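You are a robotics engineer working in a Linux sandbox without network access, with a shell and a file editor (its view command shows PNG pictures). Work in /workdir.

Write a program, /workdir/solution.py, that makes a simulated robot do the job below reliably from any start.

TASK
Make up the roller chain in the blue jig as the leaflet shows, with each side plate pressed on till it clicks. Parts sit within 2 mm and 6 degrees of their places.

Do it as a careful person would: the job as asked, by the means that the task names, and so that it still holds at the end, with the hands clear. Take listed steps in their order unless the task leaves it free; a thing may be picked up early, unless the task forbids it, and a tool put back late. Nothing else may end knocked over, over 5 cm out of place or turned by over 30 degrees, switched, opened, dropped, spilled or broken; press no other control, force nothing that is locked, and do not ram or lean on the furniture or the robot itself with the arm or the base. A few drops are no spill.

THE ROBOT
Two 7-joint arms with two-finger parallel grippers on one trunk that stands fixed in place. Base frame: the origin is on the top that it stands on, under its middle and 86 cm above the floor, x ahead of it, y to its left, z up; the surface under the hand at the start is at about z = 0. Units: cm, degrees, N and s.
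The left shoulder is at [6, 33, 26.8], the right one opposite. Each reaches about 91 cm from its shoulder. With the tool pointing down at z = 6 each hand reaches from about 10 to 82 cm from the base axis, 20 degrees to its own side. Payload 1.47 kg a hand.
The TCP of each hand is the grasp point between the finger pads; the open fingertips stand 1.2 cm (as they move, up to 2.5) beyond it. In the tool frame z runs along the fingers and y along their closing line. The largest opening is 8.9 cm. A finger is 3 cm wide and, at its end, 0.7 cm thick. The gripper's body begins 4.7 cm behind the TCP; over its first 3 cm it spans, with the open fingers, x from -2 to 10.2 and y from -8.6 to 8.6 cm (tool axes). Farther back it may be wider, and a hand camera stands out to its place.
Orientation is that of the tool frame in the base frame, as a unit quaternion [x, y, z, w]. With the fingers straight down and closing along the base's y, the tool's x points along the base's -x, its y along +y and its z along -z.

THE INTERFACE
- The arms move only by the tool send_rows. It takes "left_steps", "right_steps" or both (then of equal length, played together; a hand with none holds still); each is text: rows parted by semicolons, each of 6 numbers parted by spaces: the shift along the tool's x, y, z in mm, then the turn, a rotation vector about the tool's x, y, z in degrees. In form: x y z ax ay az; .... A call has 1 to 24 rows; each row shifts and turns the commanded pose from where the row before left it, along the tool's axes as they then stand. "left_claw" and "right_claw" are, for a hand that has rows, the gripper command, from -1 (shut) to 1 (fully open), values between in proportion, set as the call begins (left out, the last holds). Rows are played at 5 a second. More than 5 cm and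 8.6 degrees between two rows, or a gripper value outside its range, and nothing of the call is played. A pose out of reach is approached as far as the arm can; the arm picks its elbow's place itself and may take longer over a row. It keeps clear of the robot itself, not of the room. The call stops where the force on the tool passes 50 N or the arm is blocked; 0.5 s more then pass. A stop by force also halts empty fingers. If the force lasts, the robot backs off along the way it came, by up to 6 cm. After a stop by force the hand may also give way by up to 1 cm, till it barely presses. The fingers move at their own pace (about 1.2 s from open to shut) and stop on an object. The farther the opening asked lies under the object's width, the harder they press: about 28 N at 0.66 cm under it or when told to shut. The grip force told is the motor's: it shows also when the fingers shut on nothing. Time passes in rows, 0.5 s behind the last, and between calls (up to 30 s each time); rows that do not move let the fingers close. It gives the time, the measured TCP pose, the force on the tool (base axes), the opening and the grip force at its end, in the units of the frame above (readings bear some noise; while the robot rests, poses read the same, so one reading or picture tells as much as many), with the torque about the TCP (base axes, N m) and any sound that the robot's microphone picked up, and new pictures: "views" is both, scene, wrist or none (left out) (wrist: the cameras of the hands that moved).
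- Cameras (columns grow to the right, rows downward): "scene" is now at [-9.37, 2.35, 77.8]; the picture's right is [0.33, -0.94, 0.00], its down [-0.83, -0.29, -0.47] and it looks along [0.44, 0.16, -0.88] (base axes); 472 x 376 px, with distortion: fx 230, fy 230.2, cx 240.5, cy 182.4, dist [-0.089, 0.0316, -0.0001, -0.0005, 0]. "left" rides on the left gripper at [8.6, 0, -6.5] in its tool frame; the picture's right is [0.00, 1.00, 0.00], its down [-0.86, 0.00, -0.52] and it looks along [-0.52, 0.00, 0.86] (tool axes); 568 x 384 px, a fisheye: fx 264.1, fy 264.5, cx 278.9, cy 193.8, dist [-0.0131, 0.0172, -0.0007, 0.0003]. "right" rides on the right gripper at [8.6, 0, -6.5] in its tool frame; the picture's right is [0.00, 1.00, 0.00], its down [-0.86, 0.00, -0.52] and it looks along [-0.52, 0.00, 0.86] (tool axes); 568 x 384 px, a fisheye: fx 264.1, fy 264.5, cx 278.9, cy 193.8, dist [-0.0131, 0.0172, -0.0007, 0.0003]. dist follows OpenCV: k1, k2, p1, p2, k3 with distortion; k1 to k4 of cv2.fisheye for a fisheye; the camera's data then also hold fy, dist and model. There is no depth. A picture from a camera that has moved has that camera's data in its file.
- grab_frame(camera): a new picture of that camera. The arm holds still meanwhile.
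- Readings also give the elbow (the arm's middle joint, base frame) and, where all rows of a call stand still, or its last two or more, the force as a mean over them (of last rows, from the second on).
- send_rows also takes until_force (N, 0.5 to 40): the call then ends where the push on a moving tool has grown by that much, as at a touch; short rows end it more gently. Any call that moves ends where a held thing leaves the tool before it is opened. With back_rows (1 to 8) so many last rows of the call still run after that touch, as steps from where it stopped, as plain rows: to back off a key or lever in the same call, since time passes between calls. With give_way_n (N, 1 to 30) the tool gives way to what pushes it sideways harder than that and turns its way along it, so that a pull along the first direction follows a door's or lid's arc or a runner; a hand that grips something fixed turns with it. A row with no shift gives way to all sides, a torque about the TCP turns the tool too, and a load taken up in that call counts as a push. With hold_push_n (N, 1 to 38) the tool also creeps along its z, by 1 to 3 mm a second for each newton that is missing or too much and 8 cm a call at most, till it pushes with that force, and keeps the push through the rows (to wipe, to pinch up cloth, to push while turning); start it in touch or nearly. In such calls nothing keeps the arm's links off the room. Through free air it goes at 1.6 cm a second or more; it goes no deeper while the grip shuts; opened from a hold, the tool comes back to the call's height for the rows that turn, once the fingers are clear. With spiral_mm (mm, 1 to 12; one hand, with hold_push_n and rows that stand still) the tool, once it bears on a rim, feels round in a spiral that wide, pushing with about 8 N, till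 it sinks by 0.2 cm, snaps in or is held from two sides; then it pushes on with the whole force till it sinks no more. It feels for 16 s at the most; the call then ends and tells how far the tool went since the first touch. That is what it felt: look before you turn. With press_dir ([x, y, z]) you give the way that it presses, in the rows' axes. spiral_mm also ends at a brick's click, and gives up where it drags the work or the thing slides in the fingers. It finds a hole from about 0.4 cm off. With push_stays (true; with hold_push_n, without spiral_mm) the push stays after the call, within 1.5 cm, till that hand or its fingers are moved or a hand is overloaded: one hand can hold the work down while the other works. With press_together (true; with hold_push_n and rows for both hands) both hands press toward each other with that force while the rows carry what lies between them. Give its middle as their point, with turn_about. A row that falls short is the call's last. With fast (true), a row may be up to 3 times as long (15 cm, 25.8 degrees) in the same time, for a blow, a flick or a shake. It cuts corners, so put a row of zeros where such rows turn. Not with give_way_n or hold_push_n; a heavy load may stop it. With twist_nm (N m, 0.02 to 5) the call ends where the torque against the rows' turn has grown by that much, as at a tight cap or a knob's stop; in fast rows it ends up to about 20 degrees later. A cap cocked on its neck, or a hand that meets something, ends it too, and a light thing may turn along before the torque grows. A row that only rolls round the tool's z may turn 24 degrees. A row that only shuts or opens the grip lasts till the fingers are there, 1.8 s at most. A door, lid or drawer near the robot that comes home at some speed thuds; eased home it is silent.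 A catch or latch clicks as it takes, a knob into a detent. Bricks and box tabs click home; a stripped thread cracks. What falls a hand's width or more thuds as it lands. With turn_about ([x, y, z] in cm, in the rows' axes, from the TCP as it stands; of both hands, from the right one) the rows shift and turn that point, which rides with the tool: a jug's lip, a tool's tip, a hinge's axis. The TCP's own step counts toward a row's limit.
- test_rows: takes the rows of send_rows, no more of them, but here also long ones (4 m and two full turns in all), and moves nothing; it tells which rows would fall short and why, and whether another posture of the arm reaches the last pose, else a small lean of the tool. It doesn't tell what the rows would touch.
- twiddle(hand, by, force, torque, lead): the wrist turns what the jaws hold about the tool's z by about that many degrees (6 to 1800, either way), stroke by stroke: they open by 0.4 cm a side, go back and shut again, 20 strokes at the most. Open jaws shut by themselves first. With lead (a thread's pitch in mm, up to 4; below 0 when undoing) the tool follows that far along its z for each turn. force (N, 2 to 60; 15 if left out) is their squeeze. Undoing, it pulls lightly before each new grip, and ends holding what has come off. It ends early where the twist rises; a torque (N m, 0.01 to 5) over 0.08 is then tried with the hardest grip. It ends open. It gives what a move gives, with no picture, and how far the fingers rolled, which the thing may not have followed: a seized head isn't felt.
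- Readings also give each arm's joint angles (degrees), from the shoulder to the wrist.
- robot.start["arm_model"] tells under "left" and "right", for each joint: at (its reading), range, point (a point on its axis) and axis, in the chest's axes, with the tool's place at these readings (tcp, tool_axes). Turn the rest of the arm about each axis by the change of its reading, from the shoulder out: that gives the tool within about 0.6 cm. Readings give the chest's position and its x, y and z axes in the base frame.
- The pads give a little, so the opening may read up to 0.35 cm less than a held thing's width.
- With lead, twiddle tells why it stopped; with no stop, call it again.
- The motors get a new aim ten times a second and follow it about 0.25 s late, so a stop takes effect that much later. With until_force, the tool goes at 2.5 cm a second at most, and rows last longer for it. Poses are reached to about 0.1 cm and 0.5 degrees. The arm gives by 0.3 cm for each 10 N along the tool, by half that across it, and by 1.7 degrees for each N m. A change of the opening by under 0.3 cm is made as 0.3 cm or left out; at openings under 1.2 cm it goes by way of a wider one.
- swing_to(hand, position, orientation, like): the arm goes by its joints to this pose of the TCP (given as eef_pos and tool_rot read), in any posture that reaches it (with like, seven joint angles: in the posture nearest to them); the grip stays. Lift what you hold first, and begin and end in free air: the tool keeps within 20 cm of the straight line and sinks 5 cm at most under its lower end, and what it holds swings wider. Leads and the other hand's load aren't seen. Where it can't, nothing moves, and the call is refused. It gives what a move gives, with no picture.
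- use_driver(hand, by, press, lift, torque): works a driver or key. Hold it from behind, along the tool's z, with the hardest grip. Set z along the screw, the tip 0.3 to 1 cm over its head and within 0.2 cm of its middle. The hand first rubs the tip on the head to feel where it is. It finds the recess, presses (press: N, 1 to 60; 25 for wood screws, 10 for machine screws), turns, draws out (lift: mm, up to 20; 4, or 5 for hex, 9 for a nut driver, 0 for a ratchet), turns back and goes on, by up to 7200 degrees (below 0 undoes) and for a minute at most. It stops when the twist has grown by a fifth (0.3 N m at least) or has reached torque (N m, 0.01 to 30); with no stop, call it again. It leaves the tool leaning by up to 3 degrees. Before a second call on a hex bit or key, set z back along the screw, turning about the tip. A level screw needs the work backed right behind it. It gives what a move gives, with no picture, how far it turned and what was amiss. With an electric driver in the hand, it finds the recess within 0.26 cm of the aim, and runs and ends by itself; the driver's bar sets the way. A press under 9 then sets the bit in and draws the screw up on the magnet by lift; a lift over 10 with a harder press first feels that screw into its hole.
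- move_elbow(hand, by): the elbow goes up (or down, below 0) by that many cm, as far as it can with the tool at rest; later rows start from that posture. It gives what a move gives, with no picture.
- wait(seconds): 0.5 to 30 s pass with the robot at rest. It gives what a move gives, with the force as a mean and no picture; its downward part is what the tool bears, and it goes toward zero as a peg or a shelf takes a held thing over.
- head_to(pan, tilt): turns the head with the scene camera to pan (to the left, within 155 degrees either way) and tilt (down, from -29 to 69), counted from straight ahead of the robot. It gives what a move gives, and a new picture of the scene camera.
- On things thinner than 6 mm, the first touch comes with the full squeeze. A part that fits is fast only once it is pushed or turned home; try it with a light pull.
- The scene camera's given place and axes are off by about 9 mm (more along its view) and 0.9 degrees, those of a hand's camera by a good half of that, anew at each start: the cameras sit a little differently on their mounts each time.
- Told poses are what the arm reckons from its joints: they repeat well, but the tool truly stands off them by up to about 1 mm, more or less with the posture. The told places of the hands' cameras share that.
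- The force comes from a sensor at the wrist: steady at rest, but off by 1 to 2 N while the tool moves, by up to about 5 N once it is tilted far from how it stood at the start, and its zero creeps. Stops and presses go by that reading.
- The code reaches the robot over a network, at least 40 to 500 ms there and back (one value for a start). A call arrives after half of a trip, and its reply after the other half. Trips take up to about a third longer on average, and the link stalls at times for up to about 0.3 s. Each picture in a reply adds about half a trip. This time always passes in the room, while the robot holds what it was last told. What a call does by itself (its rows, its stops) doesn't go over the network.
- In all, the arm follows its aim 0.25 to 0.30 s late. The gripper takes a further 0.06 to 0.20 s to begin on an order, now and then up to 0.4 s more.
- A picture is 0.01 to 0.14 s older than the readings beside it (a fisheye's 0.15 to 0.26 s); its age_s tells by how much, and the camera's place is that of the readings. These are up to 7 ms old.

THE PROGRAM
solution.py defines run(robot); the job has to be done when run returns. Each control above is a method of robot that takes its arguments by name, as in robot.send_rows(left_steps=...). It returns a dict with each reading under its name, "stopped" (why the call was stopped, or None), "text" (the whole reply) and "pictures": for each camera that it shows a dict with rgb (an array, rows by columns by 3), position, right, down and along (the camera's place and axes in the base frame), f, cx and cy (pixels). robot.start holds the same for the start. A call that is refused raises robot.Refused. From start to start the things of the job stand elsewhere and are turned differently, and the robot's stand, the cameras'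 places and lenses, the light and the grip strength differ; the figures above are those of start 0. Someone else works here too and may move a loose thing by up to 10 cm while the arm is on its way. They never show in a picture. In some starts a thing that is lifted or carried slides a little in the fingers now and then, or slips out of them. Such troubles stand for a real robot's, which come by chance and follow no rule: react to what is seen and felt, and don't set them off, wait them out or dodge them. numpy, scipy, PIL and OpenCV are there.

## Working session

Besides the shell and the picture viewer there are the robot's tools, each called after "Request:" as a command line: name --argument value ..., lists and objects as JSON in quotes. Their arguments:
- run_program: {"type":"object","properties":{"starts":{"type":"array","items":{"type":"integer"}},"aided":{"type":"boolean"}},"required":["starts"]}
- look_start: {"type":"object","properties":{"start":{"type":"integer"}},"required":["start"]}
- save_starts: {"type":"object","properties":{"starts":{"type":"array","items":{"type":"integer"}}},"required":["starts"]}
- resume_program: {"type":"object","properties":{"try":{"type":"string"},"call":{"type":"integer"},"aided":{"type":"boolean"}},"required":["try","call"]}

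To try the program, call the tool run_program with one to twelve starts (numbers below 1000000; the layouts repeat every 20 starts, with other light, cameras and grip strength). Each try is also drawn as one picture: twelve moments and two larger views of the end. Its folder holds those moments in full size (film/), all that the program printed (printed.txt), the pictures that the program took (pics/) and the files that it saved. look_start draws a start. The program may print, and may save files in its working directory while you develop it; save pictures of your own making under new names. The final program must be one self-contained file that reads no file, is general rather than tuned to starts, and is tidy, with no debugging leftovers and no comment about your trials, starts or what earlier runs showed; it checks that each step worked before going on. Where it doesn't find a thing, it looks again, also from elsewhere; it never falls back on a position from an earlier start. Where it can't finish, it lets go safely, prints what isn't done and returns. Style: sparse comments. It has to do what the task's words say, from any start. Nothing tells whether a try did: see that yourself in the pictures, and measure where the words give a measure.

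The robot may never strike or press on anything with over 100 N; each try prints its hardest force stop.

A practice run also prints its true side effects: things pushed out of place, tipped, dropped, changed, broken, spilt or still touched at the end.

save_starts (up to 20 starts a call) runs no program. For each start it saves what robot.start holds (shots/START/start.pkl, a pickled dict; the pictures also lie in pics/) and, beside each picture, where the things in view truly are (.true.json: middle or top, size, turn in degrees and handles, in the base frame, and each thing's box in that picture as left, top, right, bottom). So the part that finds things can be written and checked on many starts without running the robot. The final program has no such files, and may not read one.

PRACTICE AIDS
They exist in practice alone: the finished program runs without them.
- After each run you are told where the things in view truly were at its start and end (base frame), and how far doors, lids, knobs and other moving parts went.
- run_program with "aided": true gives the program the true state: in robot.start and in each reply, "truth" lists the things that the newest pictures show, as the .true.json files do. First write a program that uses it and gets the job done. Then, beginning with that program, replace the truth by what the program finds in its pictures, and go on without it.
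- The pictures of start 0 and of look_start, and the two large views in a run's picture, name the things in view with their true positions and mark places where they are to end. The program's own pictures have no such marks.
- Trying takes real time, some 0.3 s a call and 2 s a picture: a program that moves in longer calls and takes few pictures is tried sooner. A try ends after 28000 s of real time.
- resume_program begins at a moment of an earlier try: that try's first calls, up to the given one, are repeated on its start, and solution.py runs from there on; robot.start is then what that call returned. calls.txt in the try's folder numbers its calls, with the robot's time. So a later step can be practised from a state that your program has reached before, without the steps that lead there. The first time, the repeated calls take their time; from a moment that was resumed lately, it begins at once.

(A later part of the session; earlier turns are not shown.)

```bash
cd /workdir && cat dev/p1_vision.py
```

```text
"""Make up the roller chain in the blue jig: pin links, roller links, then side plates.

Lengths are in cm. A pose is a 4 x 4 matrix. A part's x runs along its length, its z along its
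pins or holes, and its origin is the middle of its underside.
"""
import cv2
import numpy as np
from scipy.ndimage import map_coordinates
from scipy.spatial import cKDTree
from scipy.spatial.transform import Rotation as Rot

inv = np.linalg.inv
norm = np.linalg.norm

PITCH = 2.54
THICK = 0.32
PIN_LENGTH = 3.25
ROLLER_HEIGHT = 2.23
JIG_HEIGHT = 1.5
POST_HEIGHT = 1.6
STAND_HEIGHT = 0.8
UP = np.array([0.0, 0.0, 1.0])


# ---------------------------------------------------------------- poses

def pose(p=(0, 0, 0), rotation=None):
    T = np.eye(4)
    T[:3, 3] = p
    if rotation is not None:
        T[:3, :3] = rotation.as_matrix()
    return T


def shift(x=0.0, y=0.0, z=0.0):
    return pose((x, y, z))


def turn(axis, degrees):
    return pose(rotation=Rot.from_euler(axis, degrees, degrees=True))


def from_vector(v):
    return pose(v[:3], Rot.from_rotvec(v[3:], degrees=True))


def to_vector(T):
    return np.r_[T[:3, 3], Rot.from_matrix(T[:3, :3]).as_rotvec(degrees=True)]


def apply(T, points):
    return points @ T[:3, :3].T + T[:3, 3]


def heading(T):
    return np.degrees(np.arctan2(T[1, 0], T[0, 0]))


def tilt(T):
    return np.degrees(np.arccos(np.clip(T[2, 2], -1, 1)))


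def level(p, yaw):
    return pose(p) @ turn('z', yaw)


def wrap(angle, period=360.0):
    return (angle + period / 2) % period - period / 2


def unit(v):
    return v / (norm(v, axis=-1, keepdims=True) + 1e-12)


def fingertip(opening):
    """How far the fingertips stand beyond the TCP."""
    return 2.52 - 0.0277 * (opening - 2.0) ** 2


def finger_boxes(opening):
    """Low and high corners of the boxes that the finger on the tool's +y side fills."""
    gap, tip = opening / 2, fingertip(opening)
    return np.array([((-1.55, gap + 0.06, tip - 4.5), (1.55, gap + 0.85, tip + 0.05)),
                     ((-1.4, gap + 0.5, tip - 4.5), (1.4, gap + 1.65, tip - 1.3)),
                     ((-1.9, gap + 0.06, -6.0), (1.9, gap + 3.0, tip - 3.6)),
                     ((-1.9, gap + 2.0, -6.0), (1.9, gap + 5.5, tip - 4.6))])


def grid(*axes):
    return np.stack(np.meshgrid(*axes), -1).reshape(-1, len(axes)).astype(float)


def span(low, high, step):
    return np.linspace(low, high, int(np.ceil((high - low) / step)) + 1)


# ---------------------------------------------------------------- shapes

def circle(x, radius, count):
    a = (np.arange(count) + 0.5) * 2 * np.pi / count
    out = np.stack([np.cos(a), np.sin(a), 0 * a], 1)
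    return out * radius + [x, 0, 0], out


def polygon(corners, spacing):
    """Points and outward normals along the sides of an anticlockwise polygon."""
    corners = np.c_[corners, np.zeros(len(corners))]
    points, normals = [], []
    for a, b in zip(corners, np.roll(corners, -1, 0)):
        count = max(2, int(norm(b - a) / spacing))
        points += [a + (b - a) * t for t in (np.arange(count) + 1) / (count + 1)]
        normals += [np.cross(unit(b - a), UP)] * count
    return np.array(points), np.array(normals)


def rims(points, normals, z0, z1, eye):
    """The edges of an upright wall that may show, with their tangents."""
    near, far = (z1, z0) if eye[2] > (z0 + z1) / 2 else (z0, z1)
    sight = eye - points - near * UP
    facing = (sight * normals).sum(1)
    width = (z1 - z0) * facing / (sight ** 2).sum(1)
    crease = (facing <= 0) | (width > 0.011)
    tangents = np.cross(UP, normals)
    return (np.r_[points[crease] + near * UP, points[facing > 0] + far * UP],
            np.r_[tangents[crease], tangents[facing > 0]])


class Plate:
    """A figure-of-eight link plate."""

    def __init__(self, radius, waist, z0, holes):
        self.radius, self.waist, self.z0, self.z1 = radius, waist, z0, z0 + THICK
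        self.arc = (PITCH ** 2 / 4 + waist ** 2 - radius ** 2) / (2 * (radius - waist))
        self.join = PITCH / 2 * self.arc / (radius + self.arc)
        lobe, out = circle(PITCH / 2, radius, 32)
        keep = lobe[:, 0] > self.join
        x = np.linspace(-0.8, 0.8, 7)
        y = np.sqrt(self.arc ** 2 - x ** 2)
        side = np.stack([x, waist + self.arc - y, 0 * x], 1)
        half = np.r_[lobe[keep], side], np.r_[out[keep], np.stack([-x, y, 0 * x], 1) / self.arc]
        self.outline = [np.r_[h, -h] for h in half]
        self.holes = [circle(x, 0.42, 16) for x in (-PITCH / 2, PITCH / 2) if holes]
        flat = [lobe, -lobe, np.r_[side[3:4], -side[3:4]] + [[[-1, 0, 0]], [[1, 0, 0]]]]
        self.hulls = [np.r_[f.reshape(-1, 3) + self.z0 * UP, f.reshape(-1, 3) + self.z1 * UP] for f in flat]

    def inside(self, P):
        x, y, z = abs(P[..., 0]), abs(P[..., 1]), P[..., 2]
        lobe = np.hypot(x - PITCH / 2, y) < self.radius
        middle = (x < self.join) & (y < self.waist + x * x / (2 * self.arc))
        return (lobe | middle) & (z > self.z0 + 0.02) & (z < self.z1 - 0.02)

    def edges(self, eye):
        found = [rims(*self.outline, self.z0, self.z1, eye)]
        face = self.z1 if eye[2] > self.z0 else self.z0
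        found += [(p + face * UP, np.cross(UP, n)) for p, n in self.holes if abs(unit(eye)[2]) > 0.3]
        return found


class Rod:
    """A pin, post or roller; tip is the radius of its chamfered end's face."""

    def __init__(self, x, radius, z0, z1, tip=None):
        self.x, self.radius, self.z0, self.z1, self.tip = x, radius, z0, z1, tip
        ring = circle(x, radius, 16)[0]
        self.hulls = [np.concatenate([ring + z * UP for z in span(z0, z1, 0.5)])]

    def inside(self, P):
        return ((np.hypot(P[..., 0] - self.x, P[..., 1]) < self.radius - 0.03)
                & (P[..., 2] > self.z0) & (P[..., 2] < self.z1 - 0.06))

    def edges(self, eye):
        sight = (eye - [self.x, 0, 0]) * [1, 1, 0]
        found = []
        if norm(sight) > 0.15 * abs(eye[2]):
            across = np.cross(UP, unit(sight)) * self.radius
            axis = np.arange(self.z0 + 0.2, self.z1 - 0.15, 0.25)[:, None] * UP + [self.x, 0, 0]
            found += [(axis + s * across, np.tile(UP, (len(axis), 1))) for s in (-1, 1)]
        if self.tip:
            points, normals = circle(self.x, self.tip, 16)
            shown = (normals @ sight < 0) | (eye[2] > self.z1 + 0.3 * norm(sight))
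            found.append((points[shown] + self.z1 * UP, np.cross(UP, normals[shown])))
        return found


class JigPlate:
    """The jig's blue top with its three pockets; the origin is the middle of its top face."""

    def __init__(self):
        a, b, c = 2.355, 1.09, 0.52
        pocket = np.array([(c - a, -b), (a - c, -b), (a, c - b), (a, b - c),
                           (a - c, b), (c - a, b), (-a, b - c), (-a, c - b)])
        self.walls = [polygon([(-11.5, -3), (11.5, -3), (11.5, 3), (-11.5, 3)], 0.6)]
        self.hulls = []
        for x in (-2 * PITCH, 0, 2 * PITCH):
            points, normals = polygon(pocket + [x, 0], 0.3)
            self.walls.append((points, -normals))
            self.hulls.append(points)

    def inside(self, P):
        x, y, z = abs(P[..., 0]), abs(P[..., 1]), P[..., 2]
        pocket = (x < 7.5) & (y < 1.15) & (z > -THICK - 0.02)
        return (x < 11.4) & (y < 2.9) & (z < -0.02) & (z > -JIG_HEIGHT) & ~pocket

    def edges(self, eye):
        return [rims(points, normals, -THICK, 0, eye) for points, normals in self.walls]


class Shape:
    """Solids that make one thing; its hulls outline what of it has the colour."""

    def __init__(self, name, colour, width, height, solids):
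        self.name, self.colour, self.width, self.height, self.solids = name, colour, width, height, solids
        self.middle = UP * height / 2
        self.hulls = [h for s in solids for h in s.hulls]
        self.points = np.concatenate(self.hulls)

    def inside(self, P):
        return np.any([s.inside(P) for s in self.solids], 0)

    def edges(self, eye):
        found = [e for s in self.solids for e in s.edges(eye)]
        return np.concatenate([e[0] for e in found]), np.concatenate([e[1] for e in found])


ENDS = (-PITCH / 2, PITCH / 2)
PIN_LINK = Shape('pin link', 'grey', 0.8, PIN_LENGTH,
                 [Plate(1.04, 0.86, 0, False)] + [Rod(x, 0.397, THICK, PIN_LENGTH, 0.32) for x in ENDS])
ROLLER_LINK = Shape('roller link', 'grey', 2.4, ROLLER_HEIGHT,
                    [Plate(1.2, 0.99, z, True) for z in (0, ROLLER_HEIGHT - THICK)]
                    + [Rod(x, 0.794, THICK, ROLLER_HEIGHT - THICK) for x in ENDS])
SIDE_PLATE = Shape('side plate', 'brass', 2.05, THICK, [Plate(1.04, 0.86, 0, True)])
JIG = Shape('jig', 'grey', 6, 0, [JigPlate()] + [Rod(7 * x, 0.397, 0, POST_HEIGHT, 0.32) for x in ENDS])


# ---------------------------------------------------------------- pictures

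def camera_pose(picture):
    axes = np.array([picture['right'], picture['down'], picture['along']]).T
    return pose(picture['position'], Rot.from_matrix(axes))


class View:
    """One picture. The mount is the camera's true pose relative to its told one."""

    def __init__(self, picture, mount=None, tool=None, opening=None):
        self.picture, self.tool, self.opening = picture, tool, opening
        self.told = camera_pose(picture)
        self.mount = np.eye(4) if mount is None else mount
        self.rgb = picture['rgb'].astype(np.float32)
        self.K = np.array([[picture['f'], 0, picture['cx']], [0, picture['fy'], picture['cy']], [0, 0, 1.0]])
        self.dist = np.array(picture['dist'], float)
        soft = cv2.GaussianBlur(self.rgb, (0, 0), 0.6)
        red, green, blue = np.moveaxis(soft, 2, 0)
        self.channels = [(red + green + blue) / 3, (blue - red) * 0.7, (green - (red + blue) / 2) * 0.7]
        self.blueness = np.log((blue + 8) / (red + 8))
        grain = abs(self.channels[0] - cv2.blur(self.channels[0], (3, 3)))
        self.noise = 1.0 + 4 * float(np.median(grain[60:-60, 100:-100]))

    @property
    def camera(self):
        return self.told @ self.mount

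    def project(self, points, camera=None):
        q = apply(inv(self.camera if camera is None else camera), points)
        r = np.hypot(q[..., 0], q[..., 1]) + 1e-9
        angle = np.arctan2(r, q[..., 2])
        scale = angle * np.polyval(np.r_[self.dist[3::-1], 1], angle ** 2) / r
        return q[..., :2] * scale[..., None] * self.K[[0, 1], [0, 1]] + self.K[:2, 2]

    def on_plane(self, pixels, z):
        """Where the pixels' rays meet the level plane at z."""
        pixels = np.asarray(pixels, float).reshape(-1, 1, 2)
        undistort = cv2.fisheye.undistortPoints if self.picture['model'] == 'fisheye' else cv2.undistortPoints
        rays = np.c_[undistort(pixels, self.K, self.dist)[:, 0], np.ones(len(pixels))] @ self.camera[:3, :3].T
        eye = self.camera[:3, 3]
        return eye + rays * ((z - eye[2]) / np.minimum(rays[:, 2], -1e-3))[:, None]

    def in_frame(self, pixels):
        rows, columns = self.rgb.shape[:2]
        u, v = pixels[..., 0], pixels[..., 1]
        return ((u > 4) & (u < columns - 5) & (v > 4) & (v < rows - 25)
                & (norm(pixels - self.K[:2, 2], axis=-1) < 0.485 * columns))

    def sees(self, points, things=()):
        """Which points are in the frame and hidden neither by the fingers nor by the things."""
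        eye = self.camera[:3, 3]
        seen = self.in_frame(self.project(points))
        origin = apply(inv(self.tool), eye)
        rays = apply(inv(self.tool), points) - origin + 1e-9
        boxes = finger_boxes(self.opening)
        for low, high in np.r_[boxes, boxes * [1, -1, 1]]:
            a, b = (low - origin) / rays, (high - origin) / rays
            enter, leave = np.minimum(a, b).max(1), np.maximum(a, b).min(1)
            seen &= ~((enter < leave) & (enter < 1))
        path = points[:, None] + unit(eye - points)[:, None] * np.arange(0.12, 6, 0.2)[:, None]
        for shape, T in things:
            seen &= ~shape.inside(apply(inv(T), path)).any(1)
        return seen

    def contour(self, shape, T, others=()):
        """The shape's visible edge points in its own frame, their pixels and their normals there."""
        points, tangents = shape.edges(apply(inv(T), self.camera[:3, 3]))
        seen = self.sees(apply(T, points), [(shape, T), *others])
        points, tangents = points[seen], tangents[seen]
        pixels = self.project(apply(T, points))
        along = unit(self.project(apply(T, points + 0.01 * tangents)) - pixels)
        return points, pixels, along[:, ::-1] * [1, -1]

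    def find_edges(self, pixels, normals, reach):
        """Distance along each normal to the likeliest edge, and that edge's clearness from 0 to 1."""
        steps = np.arange(-reach - 1.25, reach + 1.26, 0.25)
        line = pixels[:, None] + steps[:, None] * normals[:, None]
        grid = line[..., None, :] + np.array([-1.3, 0, 1.3])[:, None] * (normals[:, ::-1] * [1, -1])[:, None, None]
        slope = 0
        for channel in self.channels:
            profile = map_coordinates(channel, [grid[..., 1], grid[..., 0]], order=1, mode='nearest').mean(2)
            slope = slope + (profile[:, 6:] - profile[:, :-6]) ** 2
        slope, steps = np.sqrt(slope), steps[5:-5]
        before, here, after = slope[:, :-4], slope[:, 2:-2], slope[:, 4:]
        peak = (here >= slope[:, 1:-3]) & (here >= slope[:, 3:-1])
        best = (peak * np.sqrt(here) * np.exp(-(steps / reach) ** 2)).argmax(1)
        i = np.arange(len(best)), best
        fine = 0.25 * (after[i] - before[i]) / np.maximum(2 * here[i] - before[i] - after[i], 1e-3)
        clear = peak[i] * np.clip((here[i] / self.noise - 0.7) / 1.8, 0, 1)
        return steps[best] + np.clip(fine, -0.2, 0.2), clear

    def agreement(self, shape, T, others=()):
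        """The share of the shape's visible edges that the picture shows where they should be."""
        points, pixels, normals = self.contour(shape, T, others)
        if len(points) < 20:
            return 0.0
        offset, clear = self.find_edges(pixels, normals, 2.0)
        return float(np.mean(clear * np.exp(-(offset / 1.1) ** 4)))

    def silhouette(self, hulls):
        mask = np.zeros(self.rgb.shape[:2], np.uint8)
        for hull in hulls:
            corners = np.round(self.project(hull) * 8).astype(np.int32)
            cv2.fillConvexPoly(mask, cv2.convexHull(corners), 1, shift=3)
        return mask

    def covers(self, shape, T):
        return self.silhouette([apply(T, h) for h in shape.hulls])

    def share(self, mask, shape, T):
        """How much of the shape's silhouette the mask fills."""
        cover = self.covers(shape, T) > 0
        return mask[cover].sum() / max(cover.sum(), 1)


def fit(views, shape, start, slack, others=(), reaches=(5, 3, 2, 1.5, 1.5), frame=None, calibrate=False):
    """Move the shape till its edges lie on the pictures' edges.

    Slack says how far start may be off, along and about the axes of frame (the shape's own if left
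    out). With calibrate the views' common camera mount is fitted too.
    """
    slack = np.r_[slack, [1.0] * 3 + [1.5] * 3 if calibrate else []]
    free = np.flatnonzero(slack)
    x, mount = np.zeros(12), views[0].mount
    frame = start @ pose(shape.middle) if frame is None else frame

    def placed(x):
        return frame @ from_vector(x[:6]) @ inv(frame) @ start

    def misses(x):
        T, fitted = placed(x), mount @ from_vector(x[6:])
        return np.concatenate([((v.project(apply(T, points), v.told @ fitted) - goal) * normals).sum(1)
                               for v, points, goal, normals, _ in marks])

    for reach in reaches:
        marks = []
        for view in views:
            points, pixels, normals = view.contour(shape, placed(x), others)
            if len(points):
                offset, clear = view.find_edges(pixels, normals, reach)
                marks.append((view, points, pixels + normals * offset[:, None], normals, clear))
        if not marks:
            break
        clear = np.concatenate([m[4] for m in marks])
        miss = misses(x)
        slopes = np.stack([(misses(x + 0.01 * np.eye(12)[k]) - miss) / 0.01 for k in free], 1)
        step, stiffness = np.zeros(len(free)), slack[free] ** -2.0
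        for _ in range(5):
            weighted = slopes.T * clear / (1 + ((miss + slopes @ step) / (0.3 * reach)) ** 2)
            step = -np.linalg.solve(weighted @ slopes + np.diag(stiffness), weighted @ miss + stiffness * x[free])
        x[free] += step
        if calibrate:
            for view in views:
                view.mount = mount @ from_vector(x[6:])
    return placed(x)
```

```bash
cd /workdir && cat dev/p2_find.py; cat dev/f.sh; cat dev/sum.py; ls runs
```

```text
# ---------------------------------------------------------------- finding things

def find_jig(view, z):
    """Misfits and rough poses of the jig-sized blue patches in the picture, were they at height z."""
    blue = cv2.blur(view.blueness, (3, 3)) - np.median(view.blueness).clip(-0.2, 0.1) > 0.6
    blue = cv2.morphologyEx(blue.astype(np.uint8), cv2.MORPH_OPEN, np.ones((2, 2), np.uint8))
    count, labels = cv2.connectedComponents(blue)
    found = []
    for k in range(1, count):
        pixels = np.argwhere(labels == k)[:, ::-1]
        if len(pixels) < 200:
            continue
        points = view.on_plane(pixels, z)[:, :2].astype(np.float32)
        middle, (length, width), yaw = cv2.minAreaRect(points)
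        if length < width:
            length, width, yaw = width, length, yaw + 90
        misfit = abs(np.log(length / 23.3)) + 0.5 * abs(np.log(max(width, 0.1) / 6.4))
        if misfit < 0.35:
            found.append((misfit, level([*middle, z], 90 + wrap(yaw - 90, 180))))
    return sorted(found, key=lambda f: f[0])


class Part:
    def __init__(self, shape, T, score=0.0):
        self.shape, self.T, self.score = shape, T, score

    @property
    def middle(self):
        return apply(self.T, self.shape.middle)


class Board:
    """The parts board, laid out from the jig that stands on it."""

    LOW, HIGH = np.array([-30.0, -11.5]), np.array([30.0, 15.5])

    def __init__(self, jig):
        self.jig = jig
        self.z = jig[2, 3] - JIG_HEIGHT

    def holds(self, points, margin=0.0):
        """Which points are over the board, or within margin of its three open sides."""
        local = apply(inv(self.jig), points)[..., :2]
        return ((local > self.LOW - [margin, 0]) & (local < self.HIGH + margin)).all(-1)

    def over_jig(self, points):
        return (abs(apply(inv(self.jig), points)[..., :2]) < [11.5, 3.0]).all(-1)

    def fixtures(self):
        """Points on the jig, its cleats and the plates' stands."""
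        low = STAND_HEIGHT - JIG_HEIGHT
        blocks = [(0, 0, 11.5, 3, 0), (0, 0, 9, 4.3, low), (0, 0, 12.8, 2, low)]
        blocks += [(x, 10.5, 2.4, 0.45, low) for x in (-8.5, 0, 8.5)]
        return apply(self.jig, np.concatenate([grid(x + span(-a, a, 0.5), y + span(-b, b, 0.5), z)
                                               for x, y, a, b, z in blocks]))

    def surroundings(self):
        """Points on the board, on the bench round it and on the leaflet that leans behind it."""
        ground = apply(self.jig, grid(span(-42, 42, 0.7), span(self.LOW[1], 28, 0.7), -JIG_HEIGHT))
        ground[~self.holds(ground, 0.3), 2] = 0.0
        leaflet = grid(span(-26, 22, 0.7), self.LOW[1], span(0, 26, 0.7))
        leaflet[:, 1] -= 0.39 * leaflet[:, 2]
        return np.r_[ground, apply(self.jig, leaflet - UP * self.jig[2, 3])]

    def coloured(self, view, colour, margin=-0.3):
        """Pixels over the board that are greyer, or yellower, than its wood."""
        rows, columns = view.blueness.shape
        pixels = np.stack(np.meshgrid(np.arange(0, columns, 4), np.arange(0, rows, 4)), -1) + 1.5
        ground = view.on_plane(pixels, self.z)
        near = view.sees(ground) & (norm(ground - view.camera[:3, 3], axis=1) < 36)
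        wood, shown = (cv2.resize((near & self.holds(ground, m)).reshape(pixels.shape[:2]).astype(np.uint8),
                                  (columns, rows), interpolation=cv2.INTER_NEAREST) > 0 for m in (-0.3, margin))
        if not wood.any():
            return wood
        tint = cv2.GaussianBlur(view.blueness, (0, 0), 1.0)
        tint = tint - np.percentile(tint[wood], 40)
        return shown & ((tint > 0.22) & (tint < 0.62) if colour == 'grey' else tint < -0.3)

    def jig_mask(self, view):
        corners = grid((0, 1.5), (-3.1, 3.1), (-JIG_HEIGHT, 0))
        blocks = [corners + [x, 0, 0] for x in np.linspace(-11.6, 10.1, 16)]
        chain = [(corners + [x, 0, JIG_HEIGHT]) * [1, 0.42, 2] for x in np.linspace(-10.2, 8.7, 14)]
        return view.silhouette([apply(self.jig, b) for b in blocks + chain]) > 0

    def unexplained(self, view, colour, things):
        """Pixels of the colour, on or near the board, that none of the things accounts for."""
        hulls = [apply(T, h) for shape, T in things if shape.colour == colour for h in shape.hulls]
        known = cv2.dilate(view.silhouette(hulls), np.ones((5, 5), np.uint8)) > 0
        return opened(self.coloured(view, colour, 8.0) & ~known, 4)


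def opened(mask, size):
    return cv2.morphologyEx(mask.astype(np.uint8), cv2.MORPH_OPEN, np.ones((size, size), np.uint8))


def patches(view, mask, z):
    """The mask's patches as (area in square cm, place at height z, pixels), the largest first."""
    count, labels, stats, middles = cv2.connectedComponentsWithStats(mask)
    places = view.on_plane(middles[1:], z) if count > 1 else np.zeros((0, 3))
    areas = stats[1:, cv2.CC_STAT_AREA] * (norm(places - view.camera[:3, 3], axis=1) / view.K[0, 0]) ** 2
    return [(areas[k], places[k], labels == k + 1) for k in np.argsort(-areas) if areas[k] > 1.2]


def edge_field(view, blur, known):
    """Edge direction as a doubled angle, its length saturating with contrast, bar the known things' edges."""
    slopes = [cv2.Sobel(c, cv2.CV_32F, 1, 0) + 1j * cv2.Sobel(c, cv2.CV_32F, 0, 1) for c in view.channels]
    field = sum(s * s for s in slopes)
    field = field / (abs(field) + (8 * view.noise) ** 2)
    spent = np.zeros(field.shape, np.uint8)
    for shape, T in known:
        for pixel in view.contour(shape, T, known)[1]:
            cv2.circle(spent, tuple(int(v) for v in np.round(pixel)), 2, 1, -1)
    field[spent > 0] = 0
    return cv2.GaussianBlur(field.real, (0, 0), blur) + 1j * cv2.GaussianBlur(field.imag, (0, 0), blur)


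def search(views, masks, shape, guesses, shifts, blur, known=()):
    """The guesses, each moved by the shift that best lays it on the pictures' edges and masks, best first."""
    middle = apply(guesses[0], shape.middle)
    fields = [edge_field(v, max(0.8, blur * v.K[0, 0] / norm(middle - v.camera[:3, 3])), known) for v in views]
    moves = [np.round(v.project(middle + shifts) - v.project(middle)).astype(int) for v in views]
    body = shape.middle + 0.8 * (shape.points[::len(shape.points) // 30] - shape.middle)

    def sample(image, at, move):
        at = np.clip(np.round(at).astype(int)[None] + move[:, None], 0, np.array(image.shape[::-1]) - 1)
        return image[at[..., 1], at[..., 0]]

    found = []
    for T in guesses:
        score = np.zeros(len(shifts))
        for view, mask, field, move in zip(views, masks, fields, moves):
            _, outline, normals = view.contour(shape, T)
            if len(outline) >= 30:
                along = (normals[:, 0] - 1j * normals[:, 1]) ** 2
                score += (sample(field, outline[::2], move) * along[::2]).real.mean(1)
                score += 0.3 * sample(mask, view.project(apply(T, body)), move).mean(1)
        found.append((score.max(), pose(shifts[score.argmax()]) @ T))
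    return [T for _, T in sorted(found, key=lambda f: -f[0])]


def settle(views, shape, T, slack=(0.5, 0.5, 0.0, 0.0, 0.0, 8.0), **more):
    """Like fit, but with the slack along and about level axes under the shape."""
    return fit(views, shape, T, slack, frame=level(apply(T, shape.middle), heading(T)), **more)


def resting_poses(shape):
    """How the shape can lie on the board, with its middle over the origin, and how far it can be turned."""
    if shape is SIDE_PLATE:
        return [(shift(z=STAND_HEIGHT), 180), (np.eye(4), 180)]
    if shape is ROLLER_LINK:
        return [(np.eye(4), 180), (shift(0, ROLLER_HEIGHT / 2, 1.2) @ turn('x', 90), 180)]
    return [(np.eye(4), 180), (shift(0, 1.6, 1.08) @ turn('x', 103), 360)]


def explain(view, mask, patch, shapes, z):
    """The part, resting at height z, that best accounts for one coloured patch of the picture."""
    middle = np.argwhere(patch)[:, ::-1].mean(0)
    shifts = grid(span(-2.1, 2.1, 0.1), span(-2.1, 2.1, 0.1), 0)
    best = None
    for shape in shapes:
        for rest, turns in resting_poses(shape):
            place = view.on_plane(middle, z + apply(rest, shape.middle)[2])[0] * [1, 1, 0] + z * UP
            guesses = [level(place, yaw) @ rest for yaw in range(0, turns, 10)]
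            for T in search([view], [mask], shape, guesses, shifts, 0.07)[:2]:
                T = settle([view], shape, T, reaches=(4, 3, 2, 1.5))
                cover = view.covers(shape, T) > 0
                if (cover & patch).sum() <= 0.3 * min(cover.sum(), patch.sum()):
                    continue
                score = view.agreement(shape, T) * min(1.0, 0.4 + 1.5 * mask[cover].mean())
                if best is None or score > best.score:
                    best = Part(shape, T, score)
    return best


def find_parts(view, board, shapes, within=True):
    """The parts of these shapes, all of one colour, that stand upright on the board beside the jig."""
    mask = board.coloured(view, shapes[0].colour) & ~board.jig_mask(view) & within
    left, found = opened(mask, 2), []
    for _ in range(14):
        for area, place, patch in patches(view, left, board.z + 1)[:1]:
            if area > 16:
                pixels = np.argwhere(patch)
                far = norm(pixels - pixels[norm(pixels - pixels.mean(0), axis=1).argmax()], axis=1)
                patch[tuple(pixels[far > 4.5 * view.K[0, 0] / norm(place - view.camera[:3, 3])].T)] = False
            part = explain(view, mask, patch, shapes, board.z)
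            if part is not None and part.score > 0.55:
                found.append(part)
                patch = cv2.dilate(view.covers(part.shape, part.T), np.ones((7, 7), np.uint8)) > 0
            left[patch] = 0
    return [part for part in found if tilt(part.T) < 10]


def find_askew(views, board, shape, place, known):
    """The part near place, however it lies, from views on several sides; None if there is none."""
    fresh = [board.unexplained(view, shape.colour, known) for view in views]
    masks = [0.5 * mask + 0.5 * board.coloured(view, shape.colour, 8.0) for view, mask in zip(views, fresh)]
    spots = place + grid(span(-7, 7, 0.3), span(-7, 7, 0.3), span(-3, 3.6, 0.3))
    votes = np.mean([map_coordinates(cv2.blur(mask * 1.0, (15, 15)), view.project(spots).T[::-1], order=0).clip(0) ** 0.5
                     for view, mask in zip(views, fresh)], 0)
    peak = (votes * np.exp(-(norm(spots - place, axis=1) / 14) ** 2)).argmax()
    log('votes', votes[peak], apply(inv(board.jig), spots[peak]))  #D
    if votes[peak] < 0.4:
        return None
    place = spots[(votes > 0.85 * votes[peak]) & (norm(spots - spots[peak], axis=1) < 4)].mean(0)
    guesses = [pose(place, Rot.from_euler('xyz', angles, degrees=True)) @ pose(-shape.middle) for angles in
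               grid(range(-80, 280 if shape is PIN_LINK else 100, 20), range(-40, 41, 20), range(0, 180, 15))]
    shifts = grid(*[span(-1.5, 1.5, 0.25)] * 3)
    parts = []
    for T in search(views, masks, shape, guesses, shifts, 0.15, known)[:16]:
        T = fit(views, shape, T, [0.5, 0.5, 0.5, 15, 15, 10], known, reaches=(7, 5, 4, 3, 2, 1.5))
        new = np.mean([view.share(mask, shape, T) for view, mask in zip(views, fresh)])
        if shape is not PIN_LINK and T[2, 2] < 0:
            T = T @ shift(z=shape.height) @ turn('x', 180)
        parts.append(Part(shape, T, np.mean([v.agreement(shape, T, known) for v in views]) * min(1.0, 8 * new)))
    best = max(parts, key=lambda part: part.score)
    log('askew', shape.name, inv(board.jig) @ pose(best.middle), 'tilt', tilt(best.T), 'up', best.T[:3, 2], 'scores', sorted([p.score for p in parts])[::-3], 'T', best.T)  #D
    return best if best.score > 0.55 else None
# f.sh RUN [exclude] : condensed log
grep -v -E "^(held|pin |jig|touch|INSERT|SPIRAL|SURVEY|votes|CALIB|SHOULDER${2:+|$2})|went since|heard: snap" /workdir/runs/$1/log.txt | sed -E 's/(\| )?stops so far: [0-9]+(, the hardest at [0-9]+ N)?//; s/; the commanded pose is now the measured one//' | grep -v -E "NOTE t=[0-9.]+ [a-z_]+ \[[^]]*\] *$" | awk '/^  view/{v=$2; next}{print "v" v, $0}' | sed -E 's/ -?0\.[0-9]+ -?0\.[0-9]+ -?(89|90)\.[0-9]+\] tilt/] tilt/; s/ T \[.*//; s/(scores \[[0-9.]+).*/\1/; s/(strays (\[[^]]*\] ?){1,2}).*/\1/' | cut -c1-150
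import sys,glob,re
n=int(sys.argv[1]); pat=sys.argv[2] if len(sys.argv)>2 else 'NOTE|ELBOW|PRESS|gone|DROP|CALIB|SURVEY'
for r in sorted(glob.glob('/workdir/runs/*'))[-n:]:
    print('==',r[14:]); L=open(r+'/log.txt').read().split('\n')
    for l in L:
        if re.search(pat,l) and 'went since the first' not in l and 'heard: snap' not in l: print(l[:230])
    print('  tries',''.join('S' if l.startswith('SPIRAL') else l.split()[1][0] for l in L if l.startswith(('INSERT','SPIRAL'))),'q3 max',max(abs(int(l.split()[-5])) for l in L if l.startswith('  view')),'q7 max',max(abs(int(l.split()[-1])) for l in L if l.startswith('  view')))
002_start2
003_start8
004_start4
005_start4
006_start6
007_start0
008_start1
008_start2
008_start8
009_start0
009_start10
009_start11
009_start12
009_start13
009_start14
009_start15
009_start3
009_start5
009_start7
009_start8
009_start9
010_start16
010_start7
010_start8
011_start16
011_start17
011_start18
011_start7
012_start7
013_start17
013_start19
013_start20
013_start23
014_start17
```

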